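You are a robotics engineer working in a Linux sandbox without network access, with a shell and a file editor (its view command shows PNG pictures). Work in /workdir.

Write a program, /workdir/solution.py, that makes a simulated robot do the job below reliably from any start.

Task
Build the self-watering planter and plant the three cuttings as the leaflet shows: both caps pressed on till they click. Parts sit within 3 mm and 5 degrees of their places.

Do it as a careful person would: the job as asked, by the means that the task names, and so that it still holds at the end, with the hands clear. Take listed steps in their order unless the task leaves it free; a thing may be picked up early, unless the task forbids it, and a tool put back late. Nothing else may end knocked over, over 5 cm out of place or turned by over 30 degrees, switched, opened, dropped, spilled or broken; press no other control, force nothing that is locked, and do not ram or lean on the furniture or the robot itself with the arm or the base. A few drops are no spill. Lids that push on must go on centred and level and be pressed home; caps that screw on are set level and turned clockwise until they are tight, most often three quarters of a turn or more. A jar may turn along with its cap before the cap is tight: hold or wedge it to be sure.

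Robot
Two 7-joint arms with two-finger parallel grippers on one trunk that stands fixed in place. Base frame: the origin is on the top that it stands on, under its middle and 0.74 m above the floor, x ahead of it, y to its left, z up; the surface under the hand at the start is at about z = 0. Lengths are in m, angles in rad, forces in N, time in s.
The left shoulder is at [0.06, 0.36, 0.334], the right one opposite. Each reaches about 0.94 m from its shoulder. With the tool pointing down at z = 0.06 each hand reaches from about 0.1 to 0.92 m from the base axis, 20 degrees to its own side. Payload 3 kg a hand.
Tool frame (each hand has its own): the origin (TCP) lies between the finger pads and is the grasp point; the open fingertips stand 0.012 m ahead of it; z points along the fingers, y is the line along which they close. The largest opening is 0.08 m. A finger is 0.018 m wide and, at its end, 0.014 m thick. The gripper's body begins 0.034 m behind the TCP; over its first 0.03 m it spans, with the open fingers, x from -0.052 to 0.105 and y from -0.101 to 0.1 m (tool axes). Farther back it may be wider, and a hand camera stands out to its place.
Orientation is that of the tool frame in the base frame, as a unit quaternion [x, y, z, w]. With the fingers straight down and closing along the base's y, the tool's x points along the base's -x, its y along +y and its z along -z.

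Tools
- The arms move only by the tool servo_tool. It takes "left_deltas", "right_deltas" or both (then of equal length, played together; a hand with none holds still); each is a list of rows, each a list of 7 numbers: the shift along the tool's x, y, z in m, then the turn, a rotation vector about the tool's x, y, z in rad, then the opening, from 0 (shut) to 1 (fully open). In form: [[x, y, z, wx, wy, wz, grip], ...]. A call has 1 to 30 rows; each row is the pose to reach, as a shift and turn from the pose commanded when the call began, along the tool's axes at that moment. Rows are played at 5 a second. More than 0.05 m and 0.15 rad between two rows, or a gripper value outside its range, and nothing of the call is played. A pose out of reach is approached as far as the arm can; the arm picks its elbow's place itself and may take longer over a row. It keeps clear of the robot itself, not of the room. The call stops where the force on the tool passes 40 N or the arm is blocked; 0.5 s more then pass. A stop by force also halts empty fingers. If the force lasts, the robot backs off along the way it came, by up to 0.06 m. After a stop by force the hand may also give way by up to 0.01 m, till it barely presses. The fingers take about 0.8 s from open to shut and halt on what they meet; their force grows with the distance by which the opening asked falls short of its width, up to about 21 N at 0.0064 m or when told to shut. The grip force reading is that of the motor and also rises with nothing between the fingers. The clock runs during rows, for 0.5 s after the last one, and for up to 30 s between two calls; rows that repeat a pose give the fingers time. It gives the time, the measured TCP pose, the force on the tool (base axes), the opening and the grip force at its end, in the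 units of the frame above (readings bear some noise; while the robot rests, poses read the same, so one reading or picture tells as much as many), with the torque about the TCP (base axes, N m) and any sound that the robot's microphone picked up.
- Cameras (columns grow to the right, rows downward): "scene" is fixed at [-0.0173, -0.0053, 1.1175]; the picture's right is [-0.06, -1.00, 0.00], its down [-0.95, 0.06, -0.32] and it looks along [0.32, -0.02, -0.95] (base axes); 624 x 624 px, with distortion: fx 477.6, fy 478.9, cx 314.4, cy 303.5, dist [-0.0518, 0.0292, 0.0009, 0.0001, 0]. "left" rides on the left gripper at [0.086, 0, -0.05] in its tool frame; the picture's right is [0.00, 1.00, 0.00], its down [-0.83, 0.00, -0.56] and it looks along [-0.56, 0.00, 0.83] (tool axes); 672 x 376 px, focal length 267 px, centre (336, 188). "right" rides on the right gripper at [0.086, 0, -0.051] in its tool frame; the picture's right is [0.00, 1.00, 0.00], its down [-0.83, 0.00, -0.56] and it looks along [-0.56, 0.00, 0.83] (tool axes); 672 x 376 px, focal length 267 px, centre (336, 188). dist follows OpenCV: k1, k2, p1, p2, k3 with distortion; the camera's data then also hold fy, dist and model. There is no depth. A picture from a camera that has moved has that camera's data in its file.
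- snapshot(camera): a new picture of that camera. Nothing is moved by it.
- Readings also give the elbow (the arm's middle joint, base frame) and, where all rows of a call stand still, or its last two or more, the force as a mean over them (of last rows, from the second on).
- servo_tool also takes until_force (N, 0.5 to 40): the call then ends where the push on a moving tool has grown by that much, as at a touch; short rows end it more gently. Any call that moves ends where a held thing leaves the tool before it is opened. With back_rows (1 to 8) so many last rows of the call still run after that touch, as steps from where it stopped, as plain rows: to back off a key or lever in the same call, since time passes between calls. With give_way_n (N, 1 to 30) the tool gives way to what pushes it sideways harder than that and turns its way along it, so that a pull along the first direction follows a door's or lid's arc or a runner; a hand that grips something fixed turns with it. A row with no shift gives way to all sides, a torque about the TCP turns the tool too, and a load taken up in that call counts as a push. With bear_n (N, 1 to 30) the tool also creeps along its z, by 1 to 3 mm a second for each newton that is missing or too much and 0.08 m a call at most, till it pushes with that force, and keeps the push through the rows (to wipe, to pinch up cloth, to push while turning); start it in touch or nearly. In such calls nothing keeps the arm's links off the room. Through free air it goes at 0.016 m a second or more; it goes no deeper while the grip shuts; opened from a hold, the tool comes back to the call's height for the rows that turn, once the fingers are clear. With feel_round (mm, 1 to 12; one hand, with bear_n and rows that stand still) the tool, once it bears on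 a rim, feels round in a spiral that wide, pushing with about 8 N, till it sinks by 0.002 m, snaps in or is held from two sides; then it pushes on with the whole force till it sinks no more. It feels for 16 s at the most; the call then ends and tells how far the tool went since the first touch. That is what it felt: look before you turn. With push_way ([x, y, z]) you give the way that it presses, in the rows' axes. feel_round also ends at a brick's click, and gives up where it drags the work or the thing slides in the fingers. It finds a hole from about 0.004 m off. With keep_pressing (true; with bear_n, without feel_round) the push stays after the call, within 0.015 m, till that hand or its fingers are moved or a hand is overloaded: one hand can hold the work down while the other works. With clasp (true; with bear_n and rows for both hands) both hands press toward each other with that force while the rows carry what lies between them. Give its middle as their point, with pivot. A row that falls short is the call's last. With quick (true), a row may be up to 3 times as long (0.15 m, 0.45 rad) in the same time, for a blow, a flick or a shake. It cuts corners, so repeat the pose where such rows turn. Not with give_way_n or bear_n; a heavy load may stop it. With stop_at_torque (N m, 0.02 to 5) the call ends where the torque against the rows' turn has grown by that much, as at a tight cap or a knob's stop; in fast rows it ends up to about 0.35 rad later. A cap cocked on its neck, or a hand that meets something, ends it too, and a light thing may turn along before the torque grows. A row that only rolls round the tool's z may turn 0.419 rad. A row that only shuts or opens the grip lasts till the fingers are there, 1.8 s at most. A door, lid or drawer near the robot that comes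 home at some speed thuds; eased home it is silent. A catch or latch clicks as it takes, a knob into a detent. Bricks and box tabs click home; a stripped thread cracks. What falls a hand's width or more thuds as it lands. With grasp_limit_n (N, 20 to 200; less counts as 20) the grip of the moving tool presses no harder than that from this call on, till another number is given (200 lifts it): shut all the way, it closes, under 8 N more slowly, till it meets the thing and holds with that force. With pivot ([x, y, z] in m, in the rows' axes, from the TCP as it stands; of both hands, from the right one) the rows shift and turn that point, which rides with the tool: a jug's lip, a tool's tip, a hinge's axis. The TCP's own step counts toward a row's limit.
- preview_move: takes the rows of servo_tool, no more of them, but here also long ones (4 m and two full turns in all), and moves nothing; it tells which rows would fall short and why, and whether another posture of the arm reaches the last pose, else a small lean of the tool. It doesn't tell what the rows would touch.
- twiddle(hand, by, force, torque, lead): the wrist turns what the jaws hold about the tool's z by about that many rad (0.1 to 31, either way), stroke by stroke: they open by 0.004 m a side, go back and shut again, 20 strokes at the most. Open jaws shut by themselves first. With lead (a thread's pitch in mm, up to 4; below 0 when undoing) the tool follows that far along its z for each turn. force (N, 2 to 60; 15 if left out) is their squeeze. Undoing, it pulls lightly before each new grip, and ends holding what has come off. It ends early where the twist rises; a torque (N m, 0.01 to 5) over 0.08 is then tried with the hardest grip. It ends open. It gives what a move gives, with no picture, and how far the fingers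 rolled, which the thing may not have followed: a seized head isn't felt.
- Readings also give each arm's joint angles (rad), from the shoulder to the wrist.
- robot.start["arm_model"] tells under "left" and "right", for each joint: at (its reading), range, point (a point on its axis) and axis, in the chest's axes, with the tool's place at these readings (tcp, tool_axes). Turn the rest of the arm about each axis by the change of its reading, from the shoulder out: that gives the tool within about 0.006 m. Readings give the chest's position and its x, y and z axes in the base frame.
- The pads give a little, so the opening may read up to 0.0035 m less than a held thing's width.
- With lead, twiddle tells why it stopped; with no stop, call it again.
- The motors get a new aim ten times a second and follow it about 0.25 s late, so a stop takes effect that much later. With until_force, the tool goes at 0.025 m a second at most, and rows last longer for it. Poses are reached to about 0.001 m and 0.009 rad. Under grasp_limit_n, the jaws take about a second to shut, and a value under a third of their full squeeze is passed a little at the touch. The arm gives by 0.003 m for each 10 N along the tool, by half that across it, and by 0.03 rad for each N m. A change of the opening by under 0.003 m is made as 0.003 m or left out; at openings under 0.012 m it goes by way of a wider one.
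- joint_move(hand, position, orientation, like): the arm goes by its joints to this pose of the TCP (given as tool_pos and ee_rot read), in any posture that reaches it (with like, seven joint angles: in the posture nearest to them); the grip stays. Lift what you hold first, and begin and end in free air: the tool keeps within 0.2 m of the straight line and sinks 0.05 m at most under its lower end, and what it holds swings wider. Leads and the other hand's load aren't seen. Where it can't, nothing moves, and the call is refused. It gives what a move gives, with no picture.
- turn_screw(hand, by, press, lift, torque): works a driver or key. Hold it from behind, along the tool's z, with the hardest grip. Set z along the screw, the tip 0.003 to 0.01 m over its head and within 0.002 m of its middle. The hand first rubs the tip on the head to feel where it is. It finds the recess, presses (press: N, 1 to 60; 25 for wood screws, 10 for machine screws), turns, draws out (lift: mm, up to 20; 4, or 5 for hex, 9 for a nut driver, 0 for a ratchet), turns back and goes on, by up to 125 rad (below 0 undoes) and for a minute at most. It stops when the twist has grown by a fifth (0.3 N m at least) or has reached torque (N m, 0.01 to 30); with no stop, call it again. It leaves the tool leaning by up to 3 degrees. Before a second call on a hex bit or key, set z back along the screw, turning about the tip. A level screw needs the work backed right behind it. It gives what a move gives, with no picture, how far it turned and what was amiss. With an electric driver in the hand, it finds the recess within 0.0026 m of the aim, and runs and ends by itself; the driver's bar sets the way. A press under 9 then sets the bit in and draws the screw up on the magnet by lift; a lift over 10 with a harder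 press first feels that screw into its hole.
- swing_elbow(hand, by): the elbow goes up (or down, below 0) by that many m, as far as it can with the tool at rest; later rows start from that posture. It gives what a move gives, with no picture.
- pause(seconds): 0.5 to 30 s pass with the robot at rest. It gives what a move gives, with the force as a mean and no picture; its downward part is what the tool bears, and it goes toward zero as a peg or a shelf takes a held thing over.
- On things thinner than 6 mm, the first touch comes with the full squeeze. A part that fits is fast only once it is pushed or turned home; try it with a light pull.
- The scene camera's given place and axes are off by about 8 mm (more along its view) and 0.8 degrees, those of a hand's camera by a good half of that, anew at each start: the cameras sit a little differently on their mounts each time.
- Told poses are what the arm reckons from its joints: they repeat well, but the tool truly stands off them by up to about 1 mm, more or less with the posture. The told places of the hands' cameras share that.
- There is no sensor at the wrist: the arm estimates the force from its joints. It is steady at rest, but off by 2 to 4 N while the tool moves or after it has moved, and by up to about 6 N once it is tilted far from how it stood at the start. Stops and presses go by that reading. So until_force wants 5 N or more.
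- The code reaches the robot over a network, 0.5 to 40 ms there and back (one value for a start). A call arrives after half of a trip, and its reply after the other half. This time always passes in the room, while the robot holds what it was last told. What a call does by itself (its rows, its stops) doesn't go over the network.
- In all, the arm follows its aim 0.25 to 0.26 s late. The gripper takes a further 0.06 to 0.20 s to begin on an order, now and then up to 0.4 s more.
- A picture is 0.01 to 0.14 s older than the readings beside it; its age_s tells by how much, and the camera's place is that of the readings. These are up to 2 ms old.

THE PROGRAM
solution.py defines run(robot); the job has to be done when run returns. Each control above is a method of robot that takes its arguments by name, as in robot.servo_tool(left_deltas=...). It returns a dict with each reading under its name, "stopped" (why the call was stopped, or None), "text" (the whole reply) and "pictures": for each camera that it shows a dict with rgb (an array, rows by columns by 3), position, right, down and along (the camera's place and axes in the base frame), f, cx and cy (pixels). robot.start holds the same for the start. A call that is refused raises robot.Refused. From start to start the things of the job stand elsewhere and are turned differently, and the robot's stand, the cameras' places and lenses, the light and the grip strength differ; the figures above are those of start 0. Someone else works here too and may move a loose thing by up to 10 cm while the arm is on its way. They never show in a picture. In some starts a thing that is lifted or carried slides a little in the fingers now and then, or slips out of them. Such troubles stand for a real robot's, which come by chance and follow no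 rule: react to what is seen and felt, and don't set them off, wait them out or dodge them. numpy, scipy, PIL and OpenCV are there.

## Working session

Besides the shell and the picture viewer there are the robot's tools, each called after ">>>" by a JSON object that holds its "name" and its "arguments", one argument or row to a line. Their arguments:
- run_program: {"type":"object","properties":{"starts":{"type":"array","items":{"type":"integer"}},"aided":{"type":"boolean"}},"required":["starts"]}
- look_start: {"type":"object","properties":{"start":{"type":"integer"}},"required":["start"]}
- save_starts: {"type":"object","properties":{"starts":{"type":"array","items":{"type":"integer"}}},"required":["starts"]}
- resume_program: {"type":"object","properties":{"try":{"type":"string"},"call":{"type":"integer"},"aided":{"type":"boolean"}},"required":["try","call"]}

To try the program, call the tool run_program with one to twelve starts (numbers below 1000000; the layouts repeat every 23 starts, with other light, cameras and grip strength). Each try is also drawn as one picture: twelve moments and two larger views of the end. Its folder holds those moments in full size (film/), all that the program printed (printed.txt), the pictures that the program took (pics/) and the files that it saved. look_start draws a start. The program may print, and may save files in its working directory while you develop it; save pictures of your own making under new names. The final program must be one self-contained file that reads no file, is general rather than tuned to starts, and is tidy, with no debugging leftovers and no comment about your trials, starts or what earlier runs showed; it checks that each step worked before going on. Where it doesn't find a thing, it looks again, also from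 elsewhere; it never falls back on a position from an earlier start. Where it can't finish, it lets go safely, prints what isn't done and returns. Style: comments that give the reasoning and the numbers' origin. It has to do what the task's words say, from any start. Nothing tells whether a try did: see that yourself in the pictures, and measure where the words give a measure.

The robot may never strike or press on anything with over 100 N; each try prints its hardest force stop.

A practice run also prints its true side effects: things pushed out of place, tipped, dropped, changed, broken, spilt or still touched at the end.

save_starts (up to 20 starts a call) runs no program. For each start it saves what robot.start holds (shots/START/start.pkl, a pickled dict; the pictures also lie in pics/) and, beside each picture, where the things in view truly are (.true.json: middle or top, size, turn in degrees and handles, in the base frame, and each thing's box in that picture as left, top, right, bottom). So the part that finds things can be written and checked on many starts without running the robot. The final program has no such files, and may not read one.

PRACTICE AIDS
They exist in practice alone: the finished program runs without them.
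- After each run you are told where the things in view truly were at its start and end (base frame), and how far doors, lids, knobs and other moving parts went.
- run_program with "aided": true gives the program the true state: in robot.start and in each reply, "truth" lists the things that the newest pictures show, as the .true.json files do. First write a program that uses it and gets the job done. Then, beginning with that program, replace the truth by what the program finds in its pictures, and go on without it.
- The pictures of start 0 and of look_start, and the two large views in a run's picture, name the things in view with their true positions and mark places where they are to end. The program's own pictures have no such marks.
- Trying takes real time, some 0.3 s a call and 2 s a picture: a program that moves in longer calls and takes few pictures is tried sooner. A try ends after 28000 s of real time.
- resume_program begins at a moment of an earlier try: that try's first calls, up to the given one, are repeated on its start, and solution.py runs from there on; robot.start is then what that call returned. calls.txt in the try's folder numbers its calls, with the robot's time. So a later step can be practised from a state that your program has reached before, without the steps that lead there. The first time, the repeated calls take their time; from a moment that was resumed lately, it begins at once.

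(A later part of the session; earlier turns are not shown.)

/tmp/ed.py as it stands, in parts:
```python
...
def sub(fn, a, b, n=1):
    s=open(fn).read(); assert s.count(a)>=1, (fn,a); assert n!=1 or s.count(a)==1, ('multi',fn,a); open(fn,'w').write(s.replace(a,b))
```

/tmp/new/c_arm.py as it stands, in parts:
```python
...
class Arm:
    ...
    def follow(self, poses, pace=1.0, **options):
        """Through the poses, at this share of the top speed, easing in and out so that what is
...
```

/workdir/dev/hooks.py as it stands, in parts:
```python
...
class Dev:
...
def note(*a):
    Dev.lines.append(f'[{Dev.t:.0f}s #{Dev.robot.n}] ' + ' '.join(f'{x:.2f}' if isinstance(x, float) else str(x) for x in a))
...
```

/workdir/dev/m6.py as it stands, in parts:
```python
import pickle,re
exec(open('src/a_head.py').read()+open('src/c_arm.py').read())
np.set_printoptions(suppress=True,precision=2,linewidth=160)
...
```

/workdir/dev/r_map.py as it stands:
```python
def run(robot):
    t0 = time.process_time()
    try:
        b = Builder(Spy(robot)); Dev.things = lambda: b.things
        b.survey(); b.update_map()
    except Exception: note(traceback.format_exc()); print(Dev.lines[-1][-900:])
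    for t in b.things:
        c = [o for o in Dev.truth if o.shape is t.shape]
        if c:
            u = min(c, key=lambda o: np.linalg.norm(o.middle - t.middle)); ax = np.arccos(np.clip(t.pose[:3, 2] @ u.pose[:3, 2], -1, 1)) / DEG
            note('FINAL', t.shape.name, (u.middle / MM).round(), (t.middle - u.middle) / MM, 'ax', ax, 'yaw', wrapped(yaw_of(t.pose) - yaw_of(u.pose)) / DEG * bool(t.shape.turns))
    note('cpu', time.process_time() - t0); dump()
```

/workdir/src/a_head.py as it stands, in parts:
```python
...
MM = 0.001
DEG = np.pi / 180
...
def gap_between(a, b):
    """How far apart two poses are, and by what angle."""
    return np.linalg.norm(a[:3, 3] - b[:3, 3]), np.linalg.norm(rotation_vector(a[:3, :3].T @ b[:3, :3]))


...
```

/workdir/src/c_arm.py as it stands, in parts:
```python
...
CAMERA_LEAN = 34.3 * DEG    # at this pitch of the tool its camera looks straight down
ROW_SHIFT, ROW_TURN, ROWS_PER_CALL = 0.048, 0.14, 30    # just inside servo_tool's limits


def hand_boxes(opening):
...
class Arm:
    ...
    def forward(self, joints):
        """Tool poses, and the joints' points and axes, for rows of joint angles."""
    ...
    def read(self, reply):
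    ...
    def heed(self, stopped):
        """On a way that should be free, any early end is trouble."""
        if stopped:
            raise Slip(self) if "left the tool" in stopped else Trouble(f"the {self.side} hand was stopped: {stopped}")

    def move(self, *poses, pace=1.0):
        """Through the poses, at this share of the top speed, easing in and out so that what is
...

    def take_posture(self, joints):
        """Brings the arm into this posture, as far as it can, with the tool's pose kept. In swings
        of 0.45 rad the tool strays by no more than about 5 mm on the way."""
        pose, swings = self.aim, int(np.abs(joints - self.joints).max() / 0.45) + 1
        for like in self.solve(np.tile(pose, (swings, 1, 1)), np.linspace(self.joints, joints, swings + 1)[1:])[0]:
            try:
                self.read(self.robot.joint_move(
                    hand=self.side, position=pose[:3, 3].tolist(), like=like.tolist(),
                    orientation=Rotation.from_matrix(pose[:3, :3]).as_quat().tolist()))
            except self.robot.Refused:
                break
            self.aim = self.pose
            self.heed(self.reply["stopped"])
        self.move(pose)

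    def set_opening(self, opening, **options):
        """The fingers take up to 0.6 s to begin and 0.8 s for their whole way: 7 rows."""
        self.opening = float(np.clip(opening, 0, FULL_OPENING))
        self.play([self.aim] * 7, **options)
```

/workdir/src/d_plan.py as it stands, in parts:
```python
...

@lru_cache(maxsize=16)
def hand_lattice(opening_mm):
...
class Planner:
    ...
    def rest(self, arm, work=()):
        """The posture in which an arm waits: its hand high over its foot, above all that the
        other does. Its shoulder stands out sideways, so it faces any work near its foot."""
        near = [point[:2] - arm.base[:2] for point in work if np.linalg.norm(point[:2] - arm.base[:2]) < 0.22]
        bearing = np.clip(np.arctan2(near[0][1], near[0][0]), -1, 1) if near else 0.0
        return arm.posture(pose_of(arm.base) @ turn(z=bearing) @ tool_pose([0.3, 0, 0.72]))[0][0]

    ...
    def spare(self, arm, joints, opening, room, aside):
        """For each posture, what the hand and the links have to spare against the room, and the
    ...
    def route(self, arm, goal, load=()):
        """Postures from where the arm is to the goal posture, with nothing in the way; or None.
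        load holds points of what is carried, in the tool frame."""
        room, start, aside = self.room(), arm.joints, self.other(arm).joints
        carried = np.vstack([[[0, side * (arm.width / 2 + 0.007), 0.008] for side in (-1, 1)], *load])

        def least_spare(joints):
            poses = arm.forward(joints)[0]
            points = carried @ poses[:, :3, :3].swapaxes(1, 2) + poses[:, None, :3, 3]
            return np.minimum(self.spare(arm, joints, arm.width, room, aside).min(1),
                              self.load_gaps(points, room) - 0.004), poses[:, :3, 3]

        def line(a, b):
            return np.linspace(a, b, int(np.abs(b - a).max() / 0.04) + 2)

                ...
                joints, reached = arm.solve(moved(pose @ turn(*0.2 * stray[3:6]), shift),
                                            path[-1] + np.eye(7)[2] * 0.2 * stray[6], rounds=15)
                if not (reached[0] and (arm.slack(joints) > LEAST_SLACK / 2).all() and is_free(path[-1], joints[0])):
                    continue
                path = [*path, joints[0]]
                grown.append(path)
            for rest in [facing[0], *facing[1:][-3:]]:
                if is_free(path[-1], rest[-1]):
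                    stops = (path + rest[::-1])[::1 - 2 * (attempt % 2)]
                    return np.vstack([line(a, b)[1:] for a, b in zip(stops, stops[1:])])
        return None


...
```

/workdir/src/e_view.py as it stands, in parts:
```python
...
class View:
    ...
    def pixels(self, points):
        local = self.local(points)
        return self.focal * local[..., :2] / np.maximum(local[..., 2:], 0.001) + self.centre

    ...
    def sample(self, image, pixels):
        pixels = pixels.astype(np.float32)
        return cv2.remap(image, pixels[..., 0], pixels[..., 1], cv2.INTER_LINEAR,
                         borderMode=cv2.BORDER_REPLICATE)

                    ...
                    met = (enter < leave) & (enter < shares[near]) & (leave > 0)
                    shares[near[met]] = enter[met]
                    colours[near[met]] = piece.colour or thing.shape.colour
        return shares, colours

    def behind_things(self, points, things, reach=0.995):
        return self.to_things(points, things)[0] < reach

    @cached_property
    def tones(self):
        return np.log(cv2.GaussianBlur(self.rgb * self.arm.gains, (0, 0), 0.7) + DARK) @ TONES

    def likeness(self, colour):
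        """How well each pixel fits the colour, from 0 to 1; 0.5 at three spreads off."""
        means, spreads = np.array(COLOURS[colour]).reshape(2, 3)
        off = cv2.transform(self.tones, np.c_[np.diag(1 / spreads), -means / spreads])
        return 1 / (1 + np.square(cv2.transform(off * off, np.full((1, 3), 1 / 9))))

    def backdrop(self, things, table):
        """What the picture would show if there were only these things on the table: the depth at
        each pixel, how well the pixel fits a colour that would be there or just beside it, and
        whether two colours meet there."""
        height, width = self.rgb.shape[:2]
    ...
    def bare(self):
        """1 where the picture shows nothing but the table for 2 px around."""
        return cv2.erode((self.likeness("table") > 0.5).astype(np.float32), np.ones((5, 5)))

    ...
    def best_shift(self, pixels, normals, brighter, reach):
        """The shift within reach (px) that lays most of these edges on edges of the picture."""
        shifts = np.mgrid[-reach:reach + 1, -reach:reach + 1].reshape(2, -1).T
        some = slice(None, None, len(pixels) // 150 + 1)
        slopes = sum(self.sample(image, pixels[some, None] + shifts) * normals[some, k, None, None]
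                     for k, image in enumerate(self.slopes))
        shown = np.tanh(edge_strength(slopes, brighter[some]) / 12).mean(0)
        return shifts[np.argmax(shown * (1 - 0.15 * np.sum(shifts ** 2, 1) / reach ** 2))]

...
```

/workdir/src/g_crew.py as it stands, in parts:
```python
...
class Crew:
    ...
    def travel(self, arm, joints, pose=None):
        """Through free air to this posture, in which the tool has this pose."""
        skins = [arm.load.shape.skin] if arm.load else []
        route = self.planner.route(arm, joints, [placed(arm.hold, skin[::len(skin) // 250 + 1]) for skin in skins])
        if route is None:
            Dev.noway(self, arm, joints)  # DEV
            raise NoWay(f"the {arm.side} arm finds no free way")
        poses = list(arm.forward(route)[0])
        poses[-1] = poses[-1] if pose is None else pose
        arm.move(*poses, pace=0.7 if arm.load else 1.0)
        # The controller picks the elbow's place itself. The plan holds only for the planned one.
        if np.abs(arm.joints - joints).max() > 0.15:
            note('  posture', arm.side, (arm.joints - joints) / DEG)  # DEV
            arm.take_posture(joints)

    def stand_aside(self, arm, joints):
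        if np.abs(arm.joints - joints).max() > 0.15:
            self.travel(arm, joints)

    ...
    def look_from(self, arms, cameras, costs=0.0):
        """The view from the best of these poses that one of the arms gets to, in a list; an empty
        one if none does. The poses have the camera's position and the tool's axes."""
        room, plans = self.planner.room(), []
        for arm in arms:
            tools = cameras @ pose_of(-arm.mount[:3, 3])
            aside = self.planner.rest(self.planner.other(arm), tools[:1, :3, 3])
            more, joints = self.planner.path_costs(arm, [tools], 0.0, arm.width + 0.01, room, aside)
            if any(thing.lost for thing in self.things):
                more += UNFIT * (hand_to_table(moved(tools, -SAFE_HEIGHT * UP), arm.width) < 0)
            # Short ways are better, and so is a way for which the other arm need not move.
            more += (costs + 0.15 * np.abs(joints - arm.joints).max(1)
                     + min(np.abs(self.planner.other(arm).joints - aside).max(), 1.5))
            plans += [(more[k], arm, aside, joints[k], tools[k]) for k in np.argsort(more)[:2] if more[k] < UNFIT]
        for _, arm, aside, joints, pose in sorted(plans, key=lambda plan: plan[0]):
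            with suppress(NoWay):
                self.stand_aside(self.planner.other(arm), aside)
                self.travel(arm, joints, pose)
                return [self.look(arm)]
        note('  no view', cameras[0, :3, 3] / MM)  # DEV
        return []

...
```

```bash
cd /workdir && cp -r src bak/src_0115 && cat > /tmp/e1.py <<'EOF'
from ed import sub
import re
# --- travel by joint_move
s=open('src/c_arm.py').read()
a=s.index('    def take_posture(self, joints):'); b=s.index('    def set_opening(')
s=s[:a]+'''    def follow(self, postures):
        """Through the postures, in straight lines of the joints, so that the elbow goes the planned
        way too. Where such a move is refused, rows take the tool along the same way."""
        for start, end in zip([self.joints, *postures], postures):
            swings = np.linspace(start, end, int(np.abs(end - start).max() / LONGEST_SWING) + 2)
            for before, like in zip(swings, swings[1:]):
                poses = self.forward(np.linspace(before, like, 12))[0]
                try:
                    self.read(self.robot.joint_move(
                        hand=self.side, position=poses[-1, :3, 3].tolist(), like=like.tolist(),
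                        orientation=Rotation.from_matrix(poses[-1, :3, :3]).as_quat().tolist()))
                except self.robot.Refused:
                    self.move(*poses[1:], pace=0.7)
                else:
                    self.aim = self.pose
                    if np.abs(self.joints - like).max() > 0.08: note('  posture', self.side, (self.joints - like) / DEG, like)  # DEV
                    self.heed(self.reply["stopped"])

'''+s[b:]
s=s.replace('''# just inside servo_tool's limits
''','''# just inside servo_tool's limits
LONGEST_SWING = 0.9         # of a joint in one joint_move: the tool then strays little from a straight line
''')
open('src/c_arm.py','w').write(s)
sub('src/d_plan.py','''                    stops = (path + rest[::-1])[::1 - 2 * (attempt % 2)]
                    return np.vstack([line(a, b)[1:] for a, b in zip(stops, stops[1:])])
''','''                    return (path + rest[::-1])[::1 - 2 * (attempt % 2)][1:]
''')
sub('src/d_plan.py','''            return np.minimum(self.spare(arm, joints, arm.width, room, aside).min(1),
''','''            # The robot knows itself far better than the room: there a quarter of the spare will do.
            return np.minimum((self.spare(arm, joints, arm.width, room, aside) * [1, 1, 4]).min(1),
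''')
sub('src/d_plan.py','''"""Postures from where the arm is to the goal posture, with nothing in the way; or None.
        load holds points of what is carried, in the tool frame."""''','''"""Postures that lead from where the arm is to the goal posture, with nothing in the way
        between them; or None. load holds points of what is carried, in the tool frame."""''')
sub('src/g_crew.py','''        poses = list(arm.forward(route)[0])
        poses[-1] = poses[-1] if pose is None else pose
        arm.move(*poses, pace=0.7 if arm.load else 1.0)
        # The controller picks the elbow's place itself. The plan holds only for the planned one.
        if np.abs(arm.joints - joints).max() > 0.15:
            note('  posture', arm.side, (arm.joints - joints) / DEG)  # DEV
            arm.take_posture(joints)
''','''        arm.follow(route)
        if pose is not None: note('  arrived', len(route), (arm.pose - pose)[:3, 3] / MM, gap_between(arm.pose, pose)[1] / DEG)  # DEV
        if pose is not None:
            arm.move(pose)
''')
sub('src/g_crew.py','''            with suppress(NoWay):
                self.stand_aside(''','''            note('  view cost', _)  # DEV
            with suppress(NoWay):
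                self.stand_aside(''')
# --- less memory for each view
sub('src/e_view.py','''    @cached_property
    def slopes(self):
        """How each colour changes per pixel, to the right and downward."""
        image = cv2.GaussianBlur(self.rgb.astype(np.float32), (0, 0), 0.8)
        return [cv2.Sobel(image, -1, dx, 1 - dx, scale=1 / 8) for dx in (1, 0)]

''','''    @cached_property
    def smooth(self):
        return cv2.GaussianBlur(self.rgb, (0, 0), 0.9)

''')
sub('src/e_view.py','''        slopes = sum(self.sample(image, pixels[some, None] + shifts) * normals[some, k, None, None]
                     for k, image in enumerate(self.slopes))
''','''        slopes = sum(0.5 * side * self.sample(self.smooth, (pixels + side * normals)[some, None] + shifts)
                     for side in (-1, 1))
''')
sub('src/e_view.py','''cv2.erode((self.likeness("table") > 0.5).astype(np.float32), np.ones((5, 5)))''','''cv2.erode((self.likeness("table") > 0.5).astype(np.uint8), np.ones((5, 5)))''')
sub('src/d_plan.py','@lru_cache(maxsize=16)','@lru_cache(maxsize=8)')
EOF
./py /tmp/e1.py && cat >> dev/hooks.py <<'EOF'
import resource
Dev.mem = lambda: resource.getrusage(resource.RUSAGE_SELF).ru_maxrss // 1024
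EOF
sed -i "s/note('cpu', time.process_time() - t0)/note('cpu', time.process_time() - t0, 'MB', Dev.mem())/" dev/r_run.py dev/r_map.py && ./build dev/r_run.py
cat > dev/mon.sh <<'EOF'
#!/bin/bash
while true; do echo "$(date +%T) $(free -m | awk 'NR==2{print $3}') $(ps -eo rss,pcpu,args --sort=-rss | grep -v 'mon.sh\|ps -eo' | awk 'NR>1 && $1>50000{printf "%d/%d ", $1/1024,$2}')"; sleep 10; done
EOF
chmod +x dev/mon.sh; (setsid nohup dev/mon.sh > /tmp/mon.txt 2>&1 &) ; sleep 1; cat /tmp/mon.txt
```

```text
2219 solution.py
bash: line 227: setsid: command not found
```

```bash
cd /workdir && ./py -c "
import subprocess
subprocess.Popen(['bash','dev/mon.sh'],stdout=open('/tmp/mon.txt','w'),stderr=subprocess.STDOUT,stdin=subprocess.DEVNULL,start_new_session=True)"; sleep 2; cat /tmp/mon.txt
```

```text
01:14:38 341 
```

>>> {"name": "run_program", "arguments": {
  "starts": [2,7,9,12,14,15],
  "aided": true
}}

```text
start 2: the program ran to its end; ended at 3813 s after 2566 calls; force stops 2, the hardest at 48 N; side effects: none; picture: runs/017_start2/film.png
truly, at the start (base frame, m): planter deck middle [0.4, 0.496, 0.018], turned 0.0 degrees; wick middle [0.132, -0.057, 0.018], turned -101.0 degrees; inner pot middle [0.414, 0.262, 0.02], turned 30.0 degrees; pothos cutting middle [0.128, 0.163, 0.06], turned -4.0 degrees; wick middle [0.539, -0.087, 0.018], turned 0.0 degrees; inner pot middle [0.422, 0.38, 0.02], turned -178.0 degrees; pothos cutting middle [0.321, -0.146, 0.065], turned -5.0 degrees; wick middle [0.07, -0.228, 0.018], turned 77.0 degrees; inner pot middle [0.489, 0.081, 0.02], turned -166.0 degrees; pothos cutting middle [0.534, -0.259, 0.06], turned 145.0 degrees; gauge tube middle [0.098, 0.042, 0.048], turned 172.0 degrees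; gauge float middle [0.235, -0.19, 0.058], turned -90.0 degrees; cane arch middle [0.415, -0.082, 0.092], turned -90.0 degrees; cane arch middle [0.415, -0.207, 0.092], turned -90.0 degrees; filler cap middle [0.339, 0.637, 0.01], turned -70.0 degrees; gauge cap middle [0.19, 0.631, 0.015], turned 144.0 degrees
truly, at the end (base frame, m): planter deck middle [0.286, 0.202, 0.075], turned -90.0 degrees; wick middle [0.287, 0.316, 0.026], turned -78.0 degrees; inner pot middle [0.414, 0.262, 0.02], turned 30.0 degrees; pothos cutting middle [0.128, 0.163, 0.06], turned -4.0 degrees; wick middle [0.287, 0.226, 0.026], turned -12.0 degrees; inner pot middle [0.422, 0.38, 0.02], turned -178.0 degrees; pothos cutting middle [0.321, -0.146, 0.065], turned -5.0 degrees; wick middle [0.288, 0.136, 0.026], turned 52.0 degrees; inner pot middle [0.489, 0.081, 0.02], turned -166.0 degrees; pothos cutting middle [0.534, -0.259, 0.06], turned 145.0 degrees; gauge tube middle [0.098, 0.042, 0.048], turned 172.0 degrees; gauge float middle [0.235, -0.19, 0.058], turned -90.0 degrees; cane arch middle [0.415, -0.082, 0.092], turned -90.0 degrees; cane arch middle [0.415, -0.207, 0.092], turned -90.0 degrees; filler cap middle [0.339, 0.637, 0.01], turned -70.0 degrees; gauge cap middle [0.19, 0.631, 0.015], turned 144.0 degrees
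Trouble: something is not where it was.
Trouble: something is not where it was.
Trouble: something is not where it was.
Trouble: no grip is to be had on the deck.
Trouble: something is not where it was.
Trouble: something is not where it was.
Trouble: something is not where it was.
Trouble: something is not where it was.
Trouble: the deck is not to be found.
Trouble: the deck is not to be found.
Trouble: something is not where it was.
Trouble: something is not where it was.
Trouble: something is not where it was.
Trouble: something is not where it was.
Trouble: the deck is not to be found.
Trouble: something is not where it was.
Trouble: something is not where it was.
Trouble: something is not where it was.
Trouble: the deck is not to be found.
Trouble: the right hand was stopped: stopped (right hand): the force on the tool passed its limit at 48 N (the readings are from after the stop); the commanded pose is now the measured one.
Trouble: the right hand was stopped: stopped (right hand): the force on the tool passed its limit at 40 N (the readings are from after the stop); the commanded pose is now the measured one.
Not done: deck, filler cap, pot, pot, pot, gauge tube, gauge float, gauge cap, cane arch, cane arch, cutting, cutting, cutting.

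start 7: the program ran to its end; ended at 651 s after 384 calls; force stops 0; side effects: none; picture: runs/017_start7/film.png
truly, at the start (base frame, m): planter deck middle [0.379, 0.4, 0.018], turned 4.0 degrees; inner pot middle [0.488, 0.137, 0.02], turned 20.0 degrees; pothos cutting middle [0.318, -0.153, 0.065], turned -22.0 degrees; wick middle [0.145, -0.268, 0.018], turned 121.0 degrees; inner pot middle [0.488, 0.011, 0.02], turned -14.0 degrees; pothos cutting middle [0.096, -0.147, 0.06], turned -2.0 degrees; inner pot middle [0.408, -0.015, 0.02], turned 176.0 degrees; pothos cutting middle [0.248, -0.376, 0.06], turned 114.0 degrees; gauge tube middle [0.504, -0.219, 0.048], turned 123.0 degrees; gauge float middle [0.227, -0.279, 0.058], turned -92.0 degrees; cane arch middle [0.411, -0.178, 0.092], turned -92.0 degrees; cane arch middle [0.407, -0.303, 0.092], turned -92.0 degrees; filler cap middle [0.147, 0.1, 0.01], turned -101.0 degrees; gauge cap middle [0.421, 0.562, 0.015], turned -108.0 degrees; leaflet middle [0.654, 0.057, 0.133], turned -90.0 degrees; parts board middle [0.324, -0.237, 0.015], turned -92.0 degrees
truly, at the end (base frame, m): planter deck middle [0.379, 0.4, 0.018], turned 4.0 degrees; wick middle [0.287, 0.215, 0.026], turned 16.0 degrees; inner pot middle [0.488, 0.137, 0.02], turned 20.0 degrees; pothos cutting middle [0.318, -0.153, 0.065], turned -22.0 degrees; wick middle [0.145, -0.268, 0.018], turned 121.0 degrees; inner pot middle [0.488, 0.011, 0.02], turned -14.0 degrees; pothos cutting middle [0.096, -0.147, 0.06], turned -2.0 degrees; wick middle [0.287, 0.126, 0.026], turned 144.0 degrees; inner pot middle [0.408, -0.015, 0.02], turned 176.0 degrees; pothos cutting middle [0.248, -0.376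, 0.06], turned 114.0 degrees; gauge tube middle [0.504, -0.219, 0.048], turned 123.0 degrees; gauge float middle [0.227, -0.279, 0.058], turned -92.0 degrees; cane arch middle [0.411, -0.178, 0.092], turned -92.0 degrees; cane arch middle [0.407, -0.303, 0.092], turned -92.0 degrees; filler cap middle [0.147, 0.1, 0.01], turned -101.0 degrees; gauge cap middle [0.421, 0.562, 0.015], turned -108.0 degrees
Trouble: the left hand was stopped: out of reach.
Trouble: the left hand was stopped: out of reach.
Trouble: the left hand was stopped: out of reach.
Trouble: the left hand was stopped: out of reach.
Trouble: the left hand was stopped: out of reach.
Trouble: the left hand was stopped: out of reach.
Trouble: the left hand was stopped: out of reach.
Trouble: the left hand was stopped: out of reach.
Trouble: the left hand was stopped: out of reach.
Trouble: the left hand was stopped: out of reach.
Trouble: the left hand was stopped: out of reach.
Trouble: the left hand was stopped: out of reach.
Trouble: the left hand was stopped: out of reach.
Trouble: the left hand was stopped: out of reach.
Trouble: the left hand was stopped: out of reach.
Trouble: the left hand was stopped: out of reach.
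Trouble: the left hand was stopped: out of reach.
Trouble: the left hand was stopped: out of reach.
Trouble: the left hand was stopped: out of reach.
Trouble: the left hand was stopped: out of reach.
Trouble: the left hand was stopped: out of reach.
Not done: wick, deck, filler cap, pot, pot, pot, gauge tube, gauge float, gauge cap, cane arch, cane arch, cutting, cutting, cutting.

start 9: the program ran to its end; ended at 671 s after 398 calls; force stops 0; side effects: none; picture: runs/017_start9/film.png
truly, at the start (base frame, m): planter deck middle [0.267, 0.208, 0.018], turned 5.0 degrees; wick middle [0.074, -0.091, 0.018], turned -134.0 degrees; inner pot middle [0.429, 0.045, 0.02], turned 109.0 degrees; pothos cutting middle [0.449, -0.445, 0.06], turned 91.0 degrees; wick middle [0.455, -0.544, 0.018], turned 55.0 degrees; inner pot middle [0.434, -0.054, 0.02], turned -18.0 degrees; wick middle [0.101, -0.242, 0.018], turned 147.0 degrees; inner pot middle [0.38, -0.207, 0.02], turned 85.0 degrees; pothos cutting middle [0.323, -0.624, 0.06], turned -57.0 degrees; gauge float middle [0.185, -0.49, 0.058], turned -90.0 degrees; cane arch middle [0.365, -0.382, 0.092], turned -90.0 degrees; cane arch middle [0.365, -0.507, 0.092], turned -90.0 degrees; filler cap middle [0.201, 0.336, 0.01], turned 166.0 degrees; gauge cap middle [0.282, 0.336, 0.015], turned 128.0 degrees; leaflet middle [0.599, -0.188, 0.133], turned -89.0 degrees; parts board middle [0.28, -0.445, 0.015], turned -90.0 degrees
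truly, at the end (base frame, m): planter deck middle [0.267, 0.208, 0.018], turned 5.0 degrees; wick middle [0.237, 0.015, 0.026], turned 125.0 degrees; inner pot middle [0.429, 0.045, 0.02], turned 109.0 degrees; pothos cutting middle [0.449, -0.445, 0.06], turned 91.0 degrees; wick middle [0.237, -0.076, 0.026], turned 88.0 degrees; inner pot middle [0.434, -0.054, 0.02], turned -18.0 degrees; wick middle [0.101, -0.242, 0.018], turned 147.0 degrees; inner pot middle [0.38, -0.207, 0.02], turned 85.0 degrees; pothos cutting middle [0.323, -0.624, 0.06], turned -57.0 degrees; gauge tube middle [0.096, -0.496, 0.048], turned -154.0 degrees; gauge float middle [0.185, -0.49, 0.058], turned -90.0 degrees; cane arch middle [0.365, -0.382, 0.092], turned -90.0 degrees; cane arch middle [0.365, -0.507, 0.092], turned -90.0 degrees; filler cap middle [0.201, 0.336, 0.01], turned 166.0 degrees; gauge cap middle [0.282, 0.336, 0.015], turned 128.0 degrees
Trouble: the left hand was stopped: out of reach.
Trouble: the left hand was stopped: out of reach.
Trouble: the left hand was stopped: out of reach.
Trouble: the left hand was stopped: out of reach.
Trouble: the left hand was stopped: out of reach.
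Trouble: the left hand was stopped: out of reach.
Trouble: the left hand was stopped: out of reach.
Trouble: the left hand was stopped: out of reach.
Trouble: the left hand was stopped: out of reach.
Trouble: the left hand was stopped: out of reach.
Trouble: the left hand was stopped: out of reach.
Trouble: the left hand was stopped: out of reach.
Trouble: the left hand was stopped: out of reach.
Trouble: the left hand was stopped: out of reach.
Trouble: the left hand was stopped: out of reach.
Trouble: the left hand was stopped: out of reach.
Trouble: the left hand was stopped: out of reach.
Trouble: the left hand was stopped: out of reach.
Trouble: the left hand was stopped: out of reach.
Trouble: the left hand was stopped: out of reach.
Trouble: the left hand was stopped: out of reach.
Not done: wick, deck, filler cap, pot, pot, pot, gauge tube, gauge float, gauge cap, cane arch, cane arch, cutting, cutting, cutting.

start 12: the program ran to its end; ended at 7160 s after 4909 calls; force stops 0; side effects: none; picture: runs/017_start12/film.png
truly, at the start (base frame, m): planter deck middle [0.543, 0.412, 0.018], turned 72.0 degrees; wick middle [0.494, -0.19, 0.018], turned 94.0 degrees; inner pot middle [0.413, 0.135, 0.02], turned 47.0 degrees; pothos cutting middle [0.513, -0.381, 0.06], turned -124.0 degrees; wick middle [0.511, -0.145, 0.018], turned 81.0 degrees; inner pot middle [0.449, 0.044, 0.02], turned -97.0 degrees; pothos cutting middle [0.442, -0.117, 0.06], turned -61.0 degrees; wick middle [0.256, -0.195, 0.017], turned 103.0 degrees; inner pot middle [0.133, -0.033, 0.02], turned -47.0 degrees; pothos cutting middle [0.31, -0.491, 0.06], turned 133.0 degrees; gauge tube middle [0.153, -0.248, 0.048], turned -10.0 degrees; gauge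 float middle [0.235, -0.39, 0.058], turned -90.0 degrees; cane arch middle [0.415, -0.283, 0.092], turned -90.0 degrees; cane arch middle [0.415, -0.408, 0.092], turned -90.0 degrees; filler cap middle [0.201, 0.42, 0.01], turned 136.0 degrees; gauge cap middle [0.188, 0.124, 0.015], turned 59.0 degrees
truly, at the end (base frame, m): planter deck middle [0.433, 0.149, 0.055], turned 146.0 degrees; wick middle [0.287, 0.025, 0.026], turned -63.0 degrees; inner pot middle [0.529, 0.087, 0.031], turned -172.0 degrees; pothos cutting middle [0.477, 0.159, 0.073], turned 147.0 degrees; wick middle [0.287, 0.115, 0.026], turned -120.0 degrees; inner pot middle [0.454, 0.137, 0.039], turned 66.0 degrees; pothos cutting middle [0.546, 0.107, 0.068], turned -176.0 degrees; wick middle [0.287, -0.065, 0.026], turned 168.0 degrees; inner pot middle [0.381, 0.188, 0.047], turned 106.0 degrees; pothos cutting middle [0.397, 0.209, 0.084], turned 160.0 degrees; gauge tube middle [0.375, 0.335, 0.013], turned -145.0 degrees; gauge float middle [0.38, 0.328, 0.012], turned 25.0 degrees; cane arch middle [0.527, 0.088, 0.137], turned 146.0 degrees; cane arch middle [0.412, 0.166, 0.149], turned -34.0 degrees; filler cap middle [0.306, 0.208, 0.085], turned 169.0 degrees; gauge cap middle [0.408, 0.287, 0.015], turned -143.0 degrees
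Trouble: something is not where it was.
Trouble: something is not where it was.
Trouble: something is not where it was.
Trouble: no grip is to be had on the cane arch.
Trouble: the gauge tube is not where it was.
Trouble: the cane arch is not to be found.
Trouble: the cane arch is not to be found.
Trouble: the cane arch is not to be found.
Trouble: the cane arch is not to be found.
Trouble: the cane arch is not to be found.
Trouble: the cane arch is not to be found.
Trouble: the cane arch is not to be found.
Trouble: the cane arch is not to be found.
Trouble: the cane arch is not to be found.
Trouble: the cane arch is not to be found.
Trouble: the cane arch is not to be found.
Trouble: the cane arch is not to be found.
Trouble: the cane arch is not to be found.
Trouble: the cane arch is not to be found.
Trouble: the cane arch is not to be found.
Trouble: the cane arch is not to be found.
Not done: gauge cap, cane arch, cane arch.

start 14: the program ran to its end; ended at 1359 s after 880 calls; force stops 0; side effects: none; picture: runs/017_start14/film.png
truly, at the start (base frame, m): planter deck middle [0.323, 0.431, 0.018], turned -10.0 degrees; inner pot middle [0.455, 0.263, 0.02], turned 178.0 degrees; wick middle [0.603, -0.277, 0.018], turned 158.0 degrees; inner pot middle [0.416, 0.124, 0.02], turned -166.0 degrees; pothos cutting middle [0.524, -0.218, 0.06], turned -110.0 degrees; inner pot middle [0.466, 0.031, 0.02], turned -51.0 degrees; pothos cutting middle [0.416, -0.064, 0.06], turned -179.0 degrees; gauge tube middle [0.425, -0.385, 0.048], turned 71.0 degrees; gauge float middle [0.241, -0.277, 0.058], turned -90.0 degrees; cane arch middle [0.421, -0.169, 0.092], turned -90.0 degrees; cane arch middle [0.421, -0.294, 0.092], turned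 -90.0 degrees; filler cap middle [0.284, 0.63, 0.01], turned -115.0 degrees; gauge cap middle [0.193, 0.591, 0.015], turned -20.0 degrees; leaflet middle [0.647, 0.073, 0.133], turned -90.0 degrees; parts board middle [0.336, -0.232, 0.015], turned -90.0 degrees; planter trough middle [0.295, 0.1, 0.03], turned -90.0 degrees
truly, at the end (base frame, m): planter deck middle [0.296, 0.1, 0.071], turned -90.0 degrees; inner pot middle [0.289, 0.036, 0.06], turned 127.0 degrees; pothos cutting middle [0.289, 0.034, 0.104], turned -89.0 degrees; inner pot middle [0.288, 0.215, 0.06], turned -170.0 degrees; pothos cutting middle [0.288, 0.213, 0.104], turned -90.0 degrees; inner pot middle [0.288, 0.125, 0.06], turned 38.0 degrees; pothos cutting middle [0.288, 0.123, 0.104], turned -88.0 degrees; gauge tube middle [0.268, -0.04, 0.056], turned 165.0 degrees; gauge float middle [0.269, -0.04, 0.065], turned 149.0 degrees; cane arch middle [0.342, 0.205, 0.152], turned -90.0 degrees; cane arch middle [0.342, 0.066, 0.152], turned -90.0 degrees; filler cap middle [0.324, -0.04, 0.078], turned 171.0 degrees; gauge cap middle [0.268, -0.04, 0.114], turned -50.0 degrees
Trouble: a part slipped out of the left hand.
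Trouble: the gauge tube is not where it was.
The planter is built and planted.

start 15: the program ran to its end; ended at 2838 s after 1924 calls; force stops 9, the hardest at 44 N; side effects: none; picture: runs/017_start15/film.png
truly, at the start (base frame, m): planter deck middle [0.483, 0.095, 0.018], turned -172.0 degrees; inner pot middle [0.453, -0.043, 0.02], turned 106.0 degrees; pothos cutting middle [0.23, -0.74, 0.06], turned -142.0 degrees; wick middle [0.441, -0.369, 0.018], turned 106.0 degrees; inner pot middle [0.242, 0.039, 0.02], turned 30.0 degrees; pothos cutting middle [0.122, -0.644, 0.06], turned 59.0 degrees; wick middle [0.172, -0.424, 0.018], turned 84.0 degrees; inner pot middle [0.472, -0.299, 0.02], turned 166.0 degrees; pothos cutting middle [0.501, -0.728, 0.06], turned 10.0 degrees; gauge tube middle [0.129, -0.508, 0.048], turned 40.0 degrees; gauge float middle [0.256, -0.586, 0.058], turned -86.0 degrees; cane arch middle [0.429, -0.467, 0.092], turned -86.0 degrees; cane arch middle [0.437, -0.591, 0.092], turned -86.0 degrees; filler cap middle [0.244, 0.326, 0.01], turned 179.0 degrees; gauge cap middle [0.134, 0.124, 0.015], turned 111.0 degrees; parts board middle [0.348, -0.535, 0.015], turned -86.0 degrees
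truly, at the end (base frame, m): planter deck middle [0.228, -0.248, 0.071], turned -78.0 degrees; pothos cutting middle [0.23, -0.74, 0.06], turned -142.0 degrees; pothos cutting middle [0.122, -0.644, 0.06], turned 59.0 degrees; inner pot middle [0.303, 0.133, 0.02], turned 110.0 degrees; pothos cutting middle [0.501, -0.728, 0.06], turned 10.0 degrees; gauge tube middle [0.129, -0.508, 0.048], turned 40.0 degrees; gauge float middle [0.264, -0.602, 0.058], turned -88.0 degrees; cane arch middle [0.43, -0.474, 0.092], turned -83.0 degrees; cane arch middle [0.445, -0.598, 0.092], turned -83.0 degrees; filler cap middle [0.281, -0.387, 0.081], turned -16.0 degrees; gauge cap middle [0.134, 0.124, 0.015], turned 111.0 degrees
Trouble: something is not where it was.
Trouble: the fingers met something on their way to the wick.
Trouble: something is not where it was.
Trouble: something is not where it was.
Trouble: something is not where it was.
Trouble: something is not where it was.
Trouble: the deck does not go into its place.
Trouble: the deck is not where it was.
Trouble: the left hand was stopped: stopped in row 5 (left hand): the force on the tool passed its limit at 40 N (the readings are from after the stop); the commanded pose is now the measured one.
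Trouble: the left hand was stopped: stopped (left hand): the force on the tool passed its limit at 40 N (the readings are from after the stop); the commanded pose is now the measured one.
Trouble: the left hand was stopped: stopped (left hand): the force on the tool passed its limit at 40 N (the readings are from after the stop); the commanded pose is now the measured one.
Trouble: something is not where it was.
Trouble: no grip is to be had on the wick.
Trouble: the right hand was stopped: stopped (right hand): the force on the tool passed its limit at 40 N (the readings are from after the stop); the commanded pose is now the measured one.
Trouble: the right hand was stopped: stopped (right hand): the force on the tool passed its limit at 40 N (the readings are from after the stop); the commanded pose is now the measured one.
Trouble: the right hand was stopped: stopped (right hand): the force on the tool passed its limit at 40 N (the readings are from after the stop); the commanded pose is now the measured one.
Trouble: the right hand was stopped: stopped (right hand): the force on the tool passed its limit at 44 N (the readings are from after the stop); the commanded pose is now the measured one.
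Trouble: the right hand was stopped: stopped (right hand): the force on the tool passed its limit at 43 N (the readings are from after the stop); the commanded pose is now the measured one.
Trouble: the right hand was stopped: stopped (right hand): the force on the tool passed its limit at 42 N (the readings are from after the stop); the commanded pose is now the measured one.
Trouble: no grip is to be had on the wick.
Trouble: the wick is not to be found.
Not done: wick, pot, gauge tube, gauge float, gauge cap, cane arch, cane arch, cutting, cutting, cutting.
```

```bash
cd /workdir; awk 'NR%40==1' /tmp/mon.txt | head -20; grep -h "cpu" runs/017*/log.txt; f() { grep -v "  hold\|  measure\|  width\|view cost\|arrived\|^\[[0-9s #]*\] find" runs/017_start$1/log.txt | cut -c1-${3:-200} | sed -n "$2"; }; f 7 '1,45p'; f 9 '1,40p' | tail -12
```

```text
01:14:38 341 
01:21:21 1850 295/27 289/28 288/28 287/27 287/27 286/26 
01:28:02 1756 296/26 290/28 289/28 281/21 280/20 228/20 
01:34:44 1315 309/21 290/20 282/29 273/20 
01:41:25 1322 297/18 283/17 283/25 280/21 
01:48:06 1085 298/21 285/17 278/20 
01:54:47 1038 286/19 277/22 245/20 
02:01:28 834 315/22 246/20 
02:08:09 590 302/19 
02:14:50 607 311/19 
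02:21:31 598 312/19 
02:28:11 601 314/18 
02:34:53 590 309/18 
02:41:34 656 378/18 
02:48:15 615 319/18 
[7160s #4909] cpu 1042.00 MB 386
[1359s #880] cpu 393.86 MB 360
[2838s #1924] cpu 475.57 MB 360
[3813s #2566] cpu 695.61 MB 360
[651s #384] cpu 267.11 MB 359
[671s #398] cpu 274.93 MB 360
[43s #39] table [ -70. -543.  776.  750.]
[46s #40]   posture left [-13.5  -0.1  13.4   0.    0.5  -0.   -0.6] [ 0.1 -0.  -0.   2.2 -0.   1.6 -0. ]
[48s #41]   posture left [-8.1 -0.2  8.2  0.   0.3  0.  -0.3] [ 0.6 -0.1  0.   2.4  0.3  1.3  0.4]
[82s #73] calib 0.94 [array([-6.6,  1.4,  3.3]), array([-2.4,  1.1, -6.3])] [295.2 101.3   0. ]
[114s #74]   posture right [-8.3 -0.1  8.1 -0.1  0.6  0.3 -0.7] [ 1.1 -0.1  0.   2.1  0.3  1.5  0.8]
[118s #78] NOWAY right [ 1.5 -0.5  0.   2.9  0.1  0.7  1. ] [ 2.4 -0.1  0.   2.9 -0.5  1.2 -0.2]
[139s #87]   posture right [-4.8  0.3  3.8  0.2  0.4 -1.  -2.8] [ 2.7 -0.7 -0.1  2.6 -0.4  2.2 -0.7]
[142s #91] NOWAY right [ 2.4 -0.   0.   2.9 -0.5  1.3 -0.2] [ 1.3 -0.3  0.   2.9 -0.1  0.9 -0.1]
[153s #94]   posture right [-4.9  0.1  4.3  0.3  0.6 -1.7 -2.5] [ 2.6 -0.7 -0.1  2.8 -0.6  2.1 -0. ]
[168s #105] REFUSED joint_move it found no way there; nothing moved
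[183s #116] inspect cutting 5 [  94. -145.   60.] 1.36/0.39@94,-144,60/0 [-1.6  2.   0. ] tilt 0.0/0 yaw -2.6/-2.0
[190s #119]   posture left [-5.2  0.   5.2  0.1 -1.9 -0.3  1.1] [ 1.1  0.2  0.   2.2  0.3  0.7 -1.8]
[192s #120]   posture left [-4.5  0.2  4.6 -0.3 -1.9  0.4  1.3] [ 1.1  0.3  0.   2.  -0.1  0.7 -2.5]
[209s #137] inspect cutting 5 [ 317. -152.   66.] 1.68/0.42@316,-151,66/0 0.79/0.28@319,-133,61/34 [-1.2  1.4  1.4] tilt 0.0/0 yaw -22.2/-22.0
[219s #141]   posture right [ 11.6   0.1 -11.7  -0.    0.1  -0.   -0.3] [-0.7  0.   0.   2.8  0.1  1.2  0.1]
[236s #157]   posture right [-8.9 -0.1  9.1  0.1  0.2 -0.1 -0.3] [ 1.1 -0.   0.   2.6 -0.4  1.8 -0.2]
[237s #158]   posture right [-7.7  0.1  7.8 -0.1  0.   0.2 -0. ] [ 1.  -0.   0.   2.9 -0.5  1.4 -0.1]
[238s #160] inspect cutting 5 [ 248. -378.   60.] 1.49/0.38@247,-377,60/0 [-0.4 -1.9  0. ] tilt 0.0/0 yaw 114.8/114.0
[248s #165]   posture left [ 6.5 -0.1 -6.5  0.   0.1  0.1  0.2] [-0.4 -0.  -0.   2.2  0.2  0.9  1. ]
[270s #184] inspect gauge cap 5 [421. 562.  15.] 1.37/0.40@420,562,15/88 1.26/0.40@421,563,15/89 [-0.3  0.3  0.4] tilt 88.8/90
[270s #184] PLAN wick right [167.2 148.1  18. ] g 0 p-4y17 p-4y95 0.15 True
[309s #210]   fed True [ 0.3 -0.3 -0.5] [1.6 1.3 1.4]
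[314s #213]   sits wick 0.86 58 0.8617524 [0.3 0.2 0.2] 0.00 err [-0.6  2.   0.2] tilt 0.0/0
[314s #213]   TRUE ([0.287, 0.215, 0.026], [0.008, 0.044], 0, 16.0)
[315s #214] PLAN wick left [ 146.4 -267.1   18. ] g 0 p-22y-165 p-22y-175 1.49 True
[336s #223] SHORT 0.735, -1.972] left_elbow: [0.115, 0.1199, 0.549] left hand out of reach, approached as far as the arm can: row 2 (row 2: the arm would meet the robot's body; short by 0.003 m and 0.
[336s #223] TROUBLE the left hand was stopped: out of reach
[338s #224] PLAN wick left [ 143.4 -268.    18. ] g 0 p-23y-162 p-23y177 1.65 True
[351s #229] SHORT .717, -1.951] left_elbow: [0.117, 0.1211, 0.5489] left hand out of reach, approached as far as the arm can: row 2 (row 2: the arm would meet the robot's body; short by 0.003 m and 0.
[351s #229] TROUBLE the left hand was stopped: out of reach
[352s #230] PLAN wick left [ 143.4 -268.1   18. ] g 0 p-23y-163 p-23y-178 1.69 True
[370s #235] SHORT  0.716, -1.957] left_elbow: [0.1169, 0.121, 0.55] left hand out of reach, approached as far as the arm can: row 3 (row 3: the arm would meet the robot's body; short by 0.015 m and 0.
[370s #235] TROUBLE the left hand was stopped: out of reach
[371s #236] PLAN wick left [ 143.3 -268.1   18. ] g 0 p-23y-162 p-23y173 1.84 True
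[385s #241] SHORT  0.651, -1.812] left_elbow: [0.158, 0.132, 0.547] left hand out of reach, approached as far as the arm can: row 3 (row 3: the arm would meet the robot's body; short by 0.015 m and 0.
[385s #241] TROUBLE the left hand was stopped: out of reach
[387s #242] PLAN wick left [ 143.2 -267.8   18. ] g 0 p-23y-163 p-23y-171 1.72 True
[401s #247] SHORT 712, -1.963] left_elbow: [0.1169, 0.1211, 0.5489] left hand out of reach, approached as far as the arm can: row 3 (row 3: the arm would meet the robot's body; short by 0.013 m and 0.
[401s #247] TROUBLE the left hand was stopped: out of reach
[402s #248] PLAN wick left [ 143.5 -268.1   18. ] g 0 p-24y-160 p-24y-178 1.92 True
[416s #253] SHORT  0.651, -1.871] left_elbow: [0.1399, 0.128, 0.55] left hand out of reach, approached as far as the arm can: row 3 (row 3: the arm would meet the robot's body; short by 0.012 m and 0.
[416s #253] TROUBLE the left hand was stopped: out of reach
[417s #254] PLAN wick left [ 143.3 -267.9   18. ] g 0 p-23y-163 p-23y177 1.71 True
[431s #259] SHORT 0.702, -1.927] left_elbow: [0.13, 0.1242, 0.5488] left hand out of reach, approached as far as the arm can: row 3 (row 3: the arm would meet the robot's body; short by 0.015 m and 0.
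[431s #259] TROUBLE the left hand was stopped: out of reach
[386s #270] TROUBLE the left hand was stopped: out of reach
[388s #271] PLAN wick left [ 100.  -242.4   18. ] g 0 p-20y-113 p-20y-166 2.54 True
[400s #276] SHORT .159, -1.033] left_elbow: [0.0859, 0.144, 0.5781] left hand out of reach, approached as far as the arm can: row 3 (row 3: the arm would meet the robot's body; short by 0.008 m and 0.
[400s #276] TROUBLE the left hand was stopped: out of reach
[402s #277] PLAN wick left [ 100.4 -242.2   18. ] g 0 p-20y-113 p-20y-178 2.51 True
[414s #282] SHORT .166, -1.007] left_elbow: [0.0879, 0.145, 0.5778] left hand out of reach, approached as far as the arm can: row 3 (row 3: the arm would meet the robot's body; short by 0.01 m and 0.0
[414s #282] TROUBLE the left hand was stopped: out of reach
[416s #283] PLAN wick left [ 100.3 -242.4   18. ] g 0 p-23y-113 p-23y-174 2.71 True
[429s #288] SHORT .056, -0.595] left_elbow: [0.148, 0.1509, 0.5691] left hand out of reach, approached as far as the arm can: row 3 (row 3: the arm would meet the robot's body; short by 0.008 m and 0.
[429s #288] TROUBLE the left hand was stopped: out of reach
[430s #289] PLAN wick left [ 100.1 -242.3   18. ] g 0 p-18y-112 p-18y-13 2.94 True
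[444s #294] SHORT 0.215, -0.951] left_elbow: [0.0719, 0.1461, 0.58] left hand out of reach, approached as far as the arm can: row 3 (row 3: the arm would meet the robot's body; short by 0.012 m and 0.
```

```bash
cd /workdir && cat > dev/lg <<'EOF'
#!/bin/bash
# dev/lg run start 'sed range' [width] [extra grep -v]
grep -v "  hold\|  measure\|  width\|view cost\|arrived\|  posture\|  TRUE\|${5:-zzzz}" /workdir/runs/$1_start$2/log.txt | cut -c1-${4:-170} | sed -n "${3:-p}"
EOF
chmod +x dev/lg; dev/lg 017 2 '1,75p' 170 "find .*True" | tail -62
```

```text
[290s #205] PLAN wick right [540.7 -86.   18. ] g 0 p-8y173 p-8y160 0.22 True
[326s #232]   fed True [ 0.   0.4 -0.5] [0.8 1.6 2.5]
[330s #235]   sits wick 0.82 61 0.8634596 [-0.1 -0.4 -0.4] 0.00 err [-0.8  1.1 -0.4] tilt 0.0/0
[331s #236] PLAN wick left [  72.  -229.3   18. ] g 0 p-27y-136 p-27y-174 1.44 True
[368s #262]   fed True [0.7 0.3 4.8] [-0.4 -1.1 -0.4]
[380s #263] STOP servo_tool stopped in row 3 (left hand): it sank and bears again, or is held from two sides; the commanded pose is now the measured one
[380s #263]   felt [-2.7  0.5  3.9] [-0.6 -0.8 -0.1]
[391s #272]   fed True [ 0.5 -0.5  1.3] [-0.8 -0.4 -1.2]
[395s #275]   sits wick 0.92 73 0.93455285 [ 0.1 -0.2  0.3] 0.00 err [-2.8  0.   0.3] tilt 0.0/0
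[397s #276] PLAN deck left [398.9 496.2  18. ] g 0 p-23y-90 p-23y-180 0.13 True
[418s #288] TROUBLE something is not where it was
[444s #308] find trough False False 1.43/0.39@190,630,18/88 1.35/0.39@191,630,18/89 False
[444s #308] find leaflet False False 2.18/0.59@398,495,18/0 1.61/0.59@398,495,18/0 False
[444s #308] find pot False False 2.18/0.59@398,495,18/0 1.61/0.59@398,495,18/0 False
[444s #308] find pot False False 2.18/0.59@398,495,18/0 1.61/0.59@398,495,18/0 False
[444s #308] find pot False False 2.18/0.59@398,495,18/0 1.61/0.59@398,495,18/0 False
[444s #308] find filler cap False False 2.18/0.59@398,495,18/0 1.61/0.59@398,495,18/0 False
[444s #308] find wick False False 2.18/0.59@398,495,18/0 1.61/0.59@398,495,18/0 False
[444s #308] find wick False False 2.18/0.59@398,495,18/0 1.61/0.59@398,495,18/0 False
[444s #308] find wick False False 2.18/0.59@398,495,18/0 1.61/0.59@398,495,18/0 False
[444s #308] PLAN deck left [398.7 495.7  18. ] g 0 p24y90 p24y0 0.21 True
[475s #331]   fed True [ 0.6 -0.1  5.6] [-0.8 -0.6 -2.1]
[487s #332] STOP servo_tool stopped in row 3 (left hand): it sank and bears again, or is held from two sides; the commanded pose is now the measured one
[487s #332]   felt [-4.2  1.4  2.6] [ 0.2 -2.7 -2.4]
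[491s #335]   sits deck 0.41 302 0.5435368 [-5.   0.4 -0.7] 0.10 err [ 0.7 -1.3 -4.7] tilt 0.0/4 yaw -89.6/-90.0
[518s #356] inspect deck 5 [285. 203.  74.] 0.99/0.19@284,202,74/0 0.62/0.19@285,202,72/0 [-1.4  0.6 -1. ] tilt 0.0/4 yaw -89.8/-90.0
[518s #356] PLAN deck right [284.6 202.6  74. ] g 0 p0y0 p0y0 0.05 True
[532s #365] TROUBLE something is not where it was
[559s #386] find trough False False 0.99/0.19@284,202,74/0 0.62/0.19@285,202,72/0 False
[559s #386] find parts board False False 0.99/0.19@284,202,74/0 0.62/0.19@285,202,72/0 False
[559s #386] find pot False False 1.30/0.30@286,202,73/0 0.87/0.30@286,204,71/0 False
[559s #386] find pot False False 1.30/0.30@286,202,73/0 0.87/0.30@286,204,71/0 False
[559s #386] find pot False False 1.30/0.30@286,202,73/0 0.87/0.30@286,204,71/0 False
[559s #386] find gauge tube False False 1.30/0.30@286,202,73/0 0.87/0.30@286,204,71/0 False
[559s #386] find cutting False False 1.30/0.30@286,202,73/0 0.87/0.30@286,204,71/0 False
[559s #386] find cutting False False 1.30/0.30@286,202,73/0 0.87/0.30@286,204,71/0 False
[559s #386] find wick False False 1.30/0.30@286,202,73/0 0.87/0.30@286,204,71/0 False
[559s #386] find wick False False 1.30/0.30@286,202,73/0 0.87/0.30@286,204,71/0 False
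[559s #386] find wick False False 1.30/0.30@286,202,73/0 0.87/0.30@286,204,71/0 False
[559s #386] PLAN deck right [286.3 202.8  73.5] g 0 p-2y0 p-2y0 0.01 True
[569s #393] TROUBLE something is not where it was
[592s #412] find trough False False 1.30/0.30@286,202,73/0 0.87/0.30@286,204,71/0 False
[592s #412] find leaflet False False 0.87/0.35@281,197,18/0 0.86/0.35@290,211,28/0 False
[592s #412] find pot False False 0.87/0.35@281,197,18/0 0.86/0.35@290,211,28/0 False
[592s #412] find pot False False 0.87/0.35@281,197,18/0 0.86/0.35@290,211,28/0 False
[592s #412] find gauge tube False False 0.87/0.35@281,197,18/0 0.86/0.35@290,211,28/0 False
[592s #412] find filler cap False False 0.87/0.35@281,197,18/0 0.86/0.35@290,211,28/0 False
[592s #412] find cutting False False 0.87/0.35@281,197,18/0 0.86/0.35@290,211,28/0 False
[592s #412] find wick False False 0.87/0.35@281,197,18/0 0.86/0.35@290,211,28/0 False
[592s #412] find wick False False 0.87/0.35@281,197,18/0 0.86/0.35@290,211,28/0 False
[592s #412] find wick False False 0.87/0.35@281,197,18/0 0.86/0.35@290,211,28/0 False
[592s #412] find gauge cap False False 0.87/0.35@281,197,18/0 0.86/0.35@290,211,28/0 False
[592s #412] TROUBLE no grip is to be had on the deck
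[650s #436] inspect deck 5 [287. 203.  73.] 1.26/0.32@286,202,72/0 0.93/0.32@286,203,72/0 [ 0.8  0.8 -2.4] tilt 0.0/4 yaw -89.7/-90.0
[650s #436] PLAN deck right [286.8 202.8  72.6] g 0 p-1y0 p-1y0 0.01 True
[660s #443] TROUBLE something is not where it was
[684s #462] find trough False False 1.26/0.32@286,202,72/0 0.93/0.32@286,203,72/0 False
[684s #462] find pot False False 0.80/0.33@297,203,18/0 0.80/0.33@292,205,18/0 False
[684s #462] find pot False False 0.80/0.33@297,203,18/0 0.80/0.33@292,205,18/0 False
[684s #462] find gauge tube False False 0.80/0.33@297,203,18/0 0.80/0.33@292,205,18/0 False
[684s #462] find cutting False False 0.80/0.33@297,203,18/0 0.80/0.33@292,205,18/0 False
[684s #462] find wick False False 0.80/0.33@297,203,18/0 0.80/0.33@292,205,18/0 False
```

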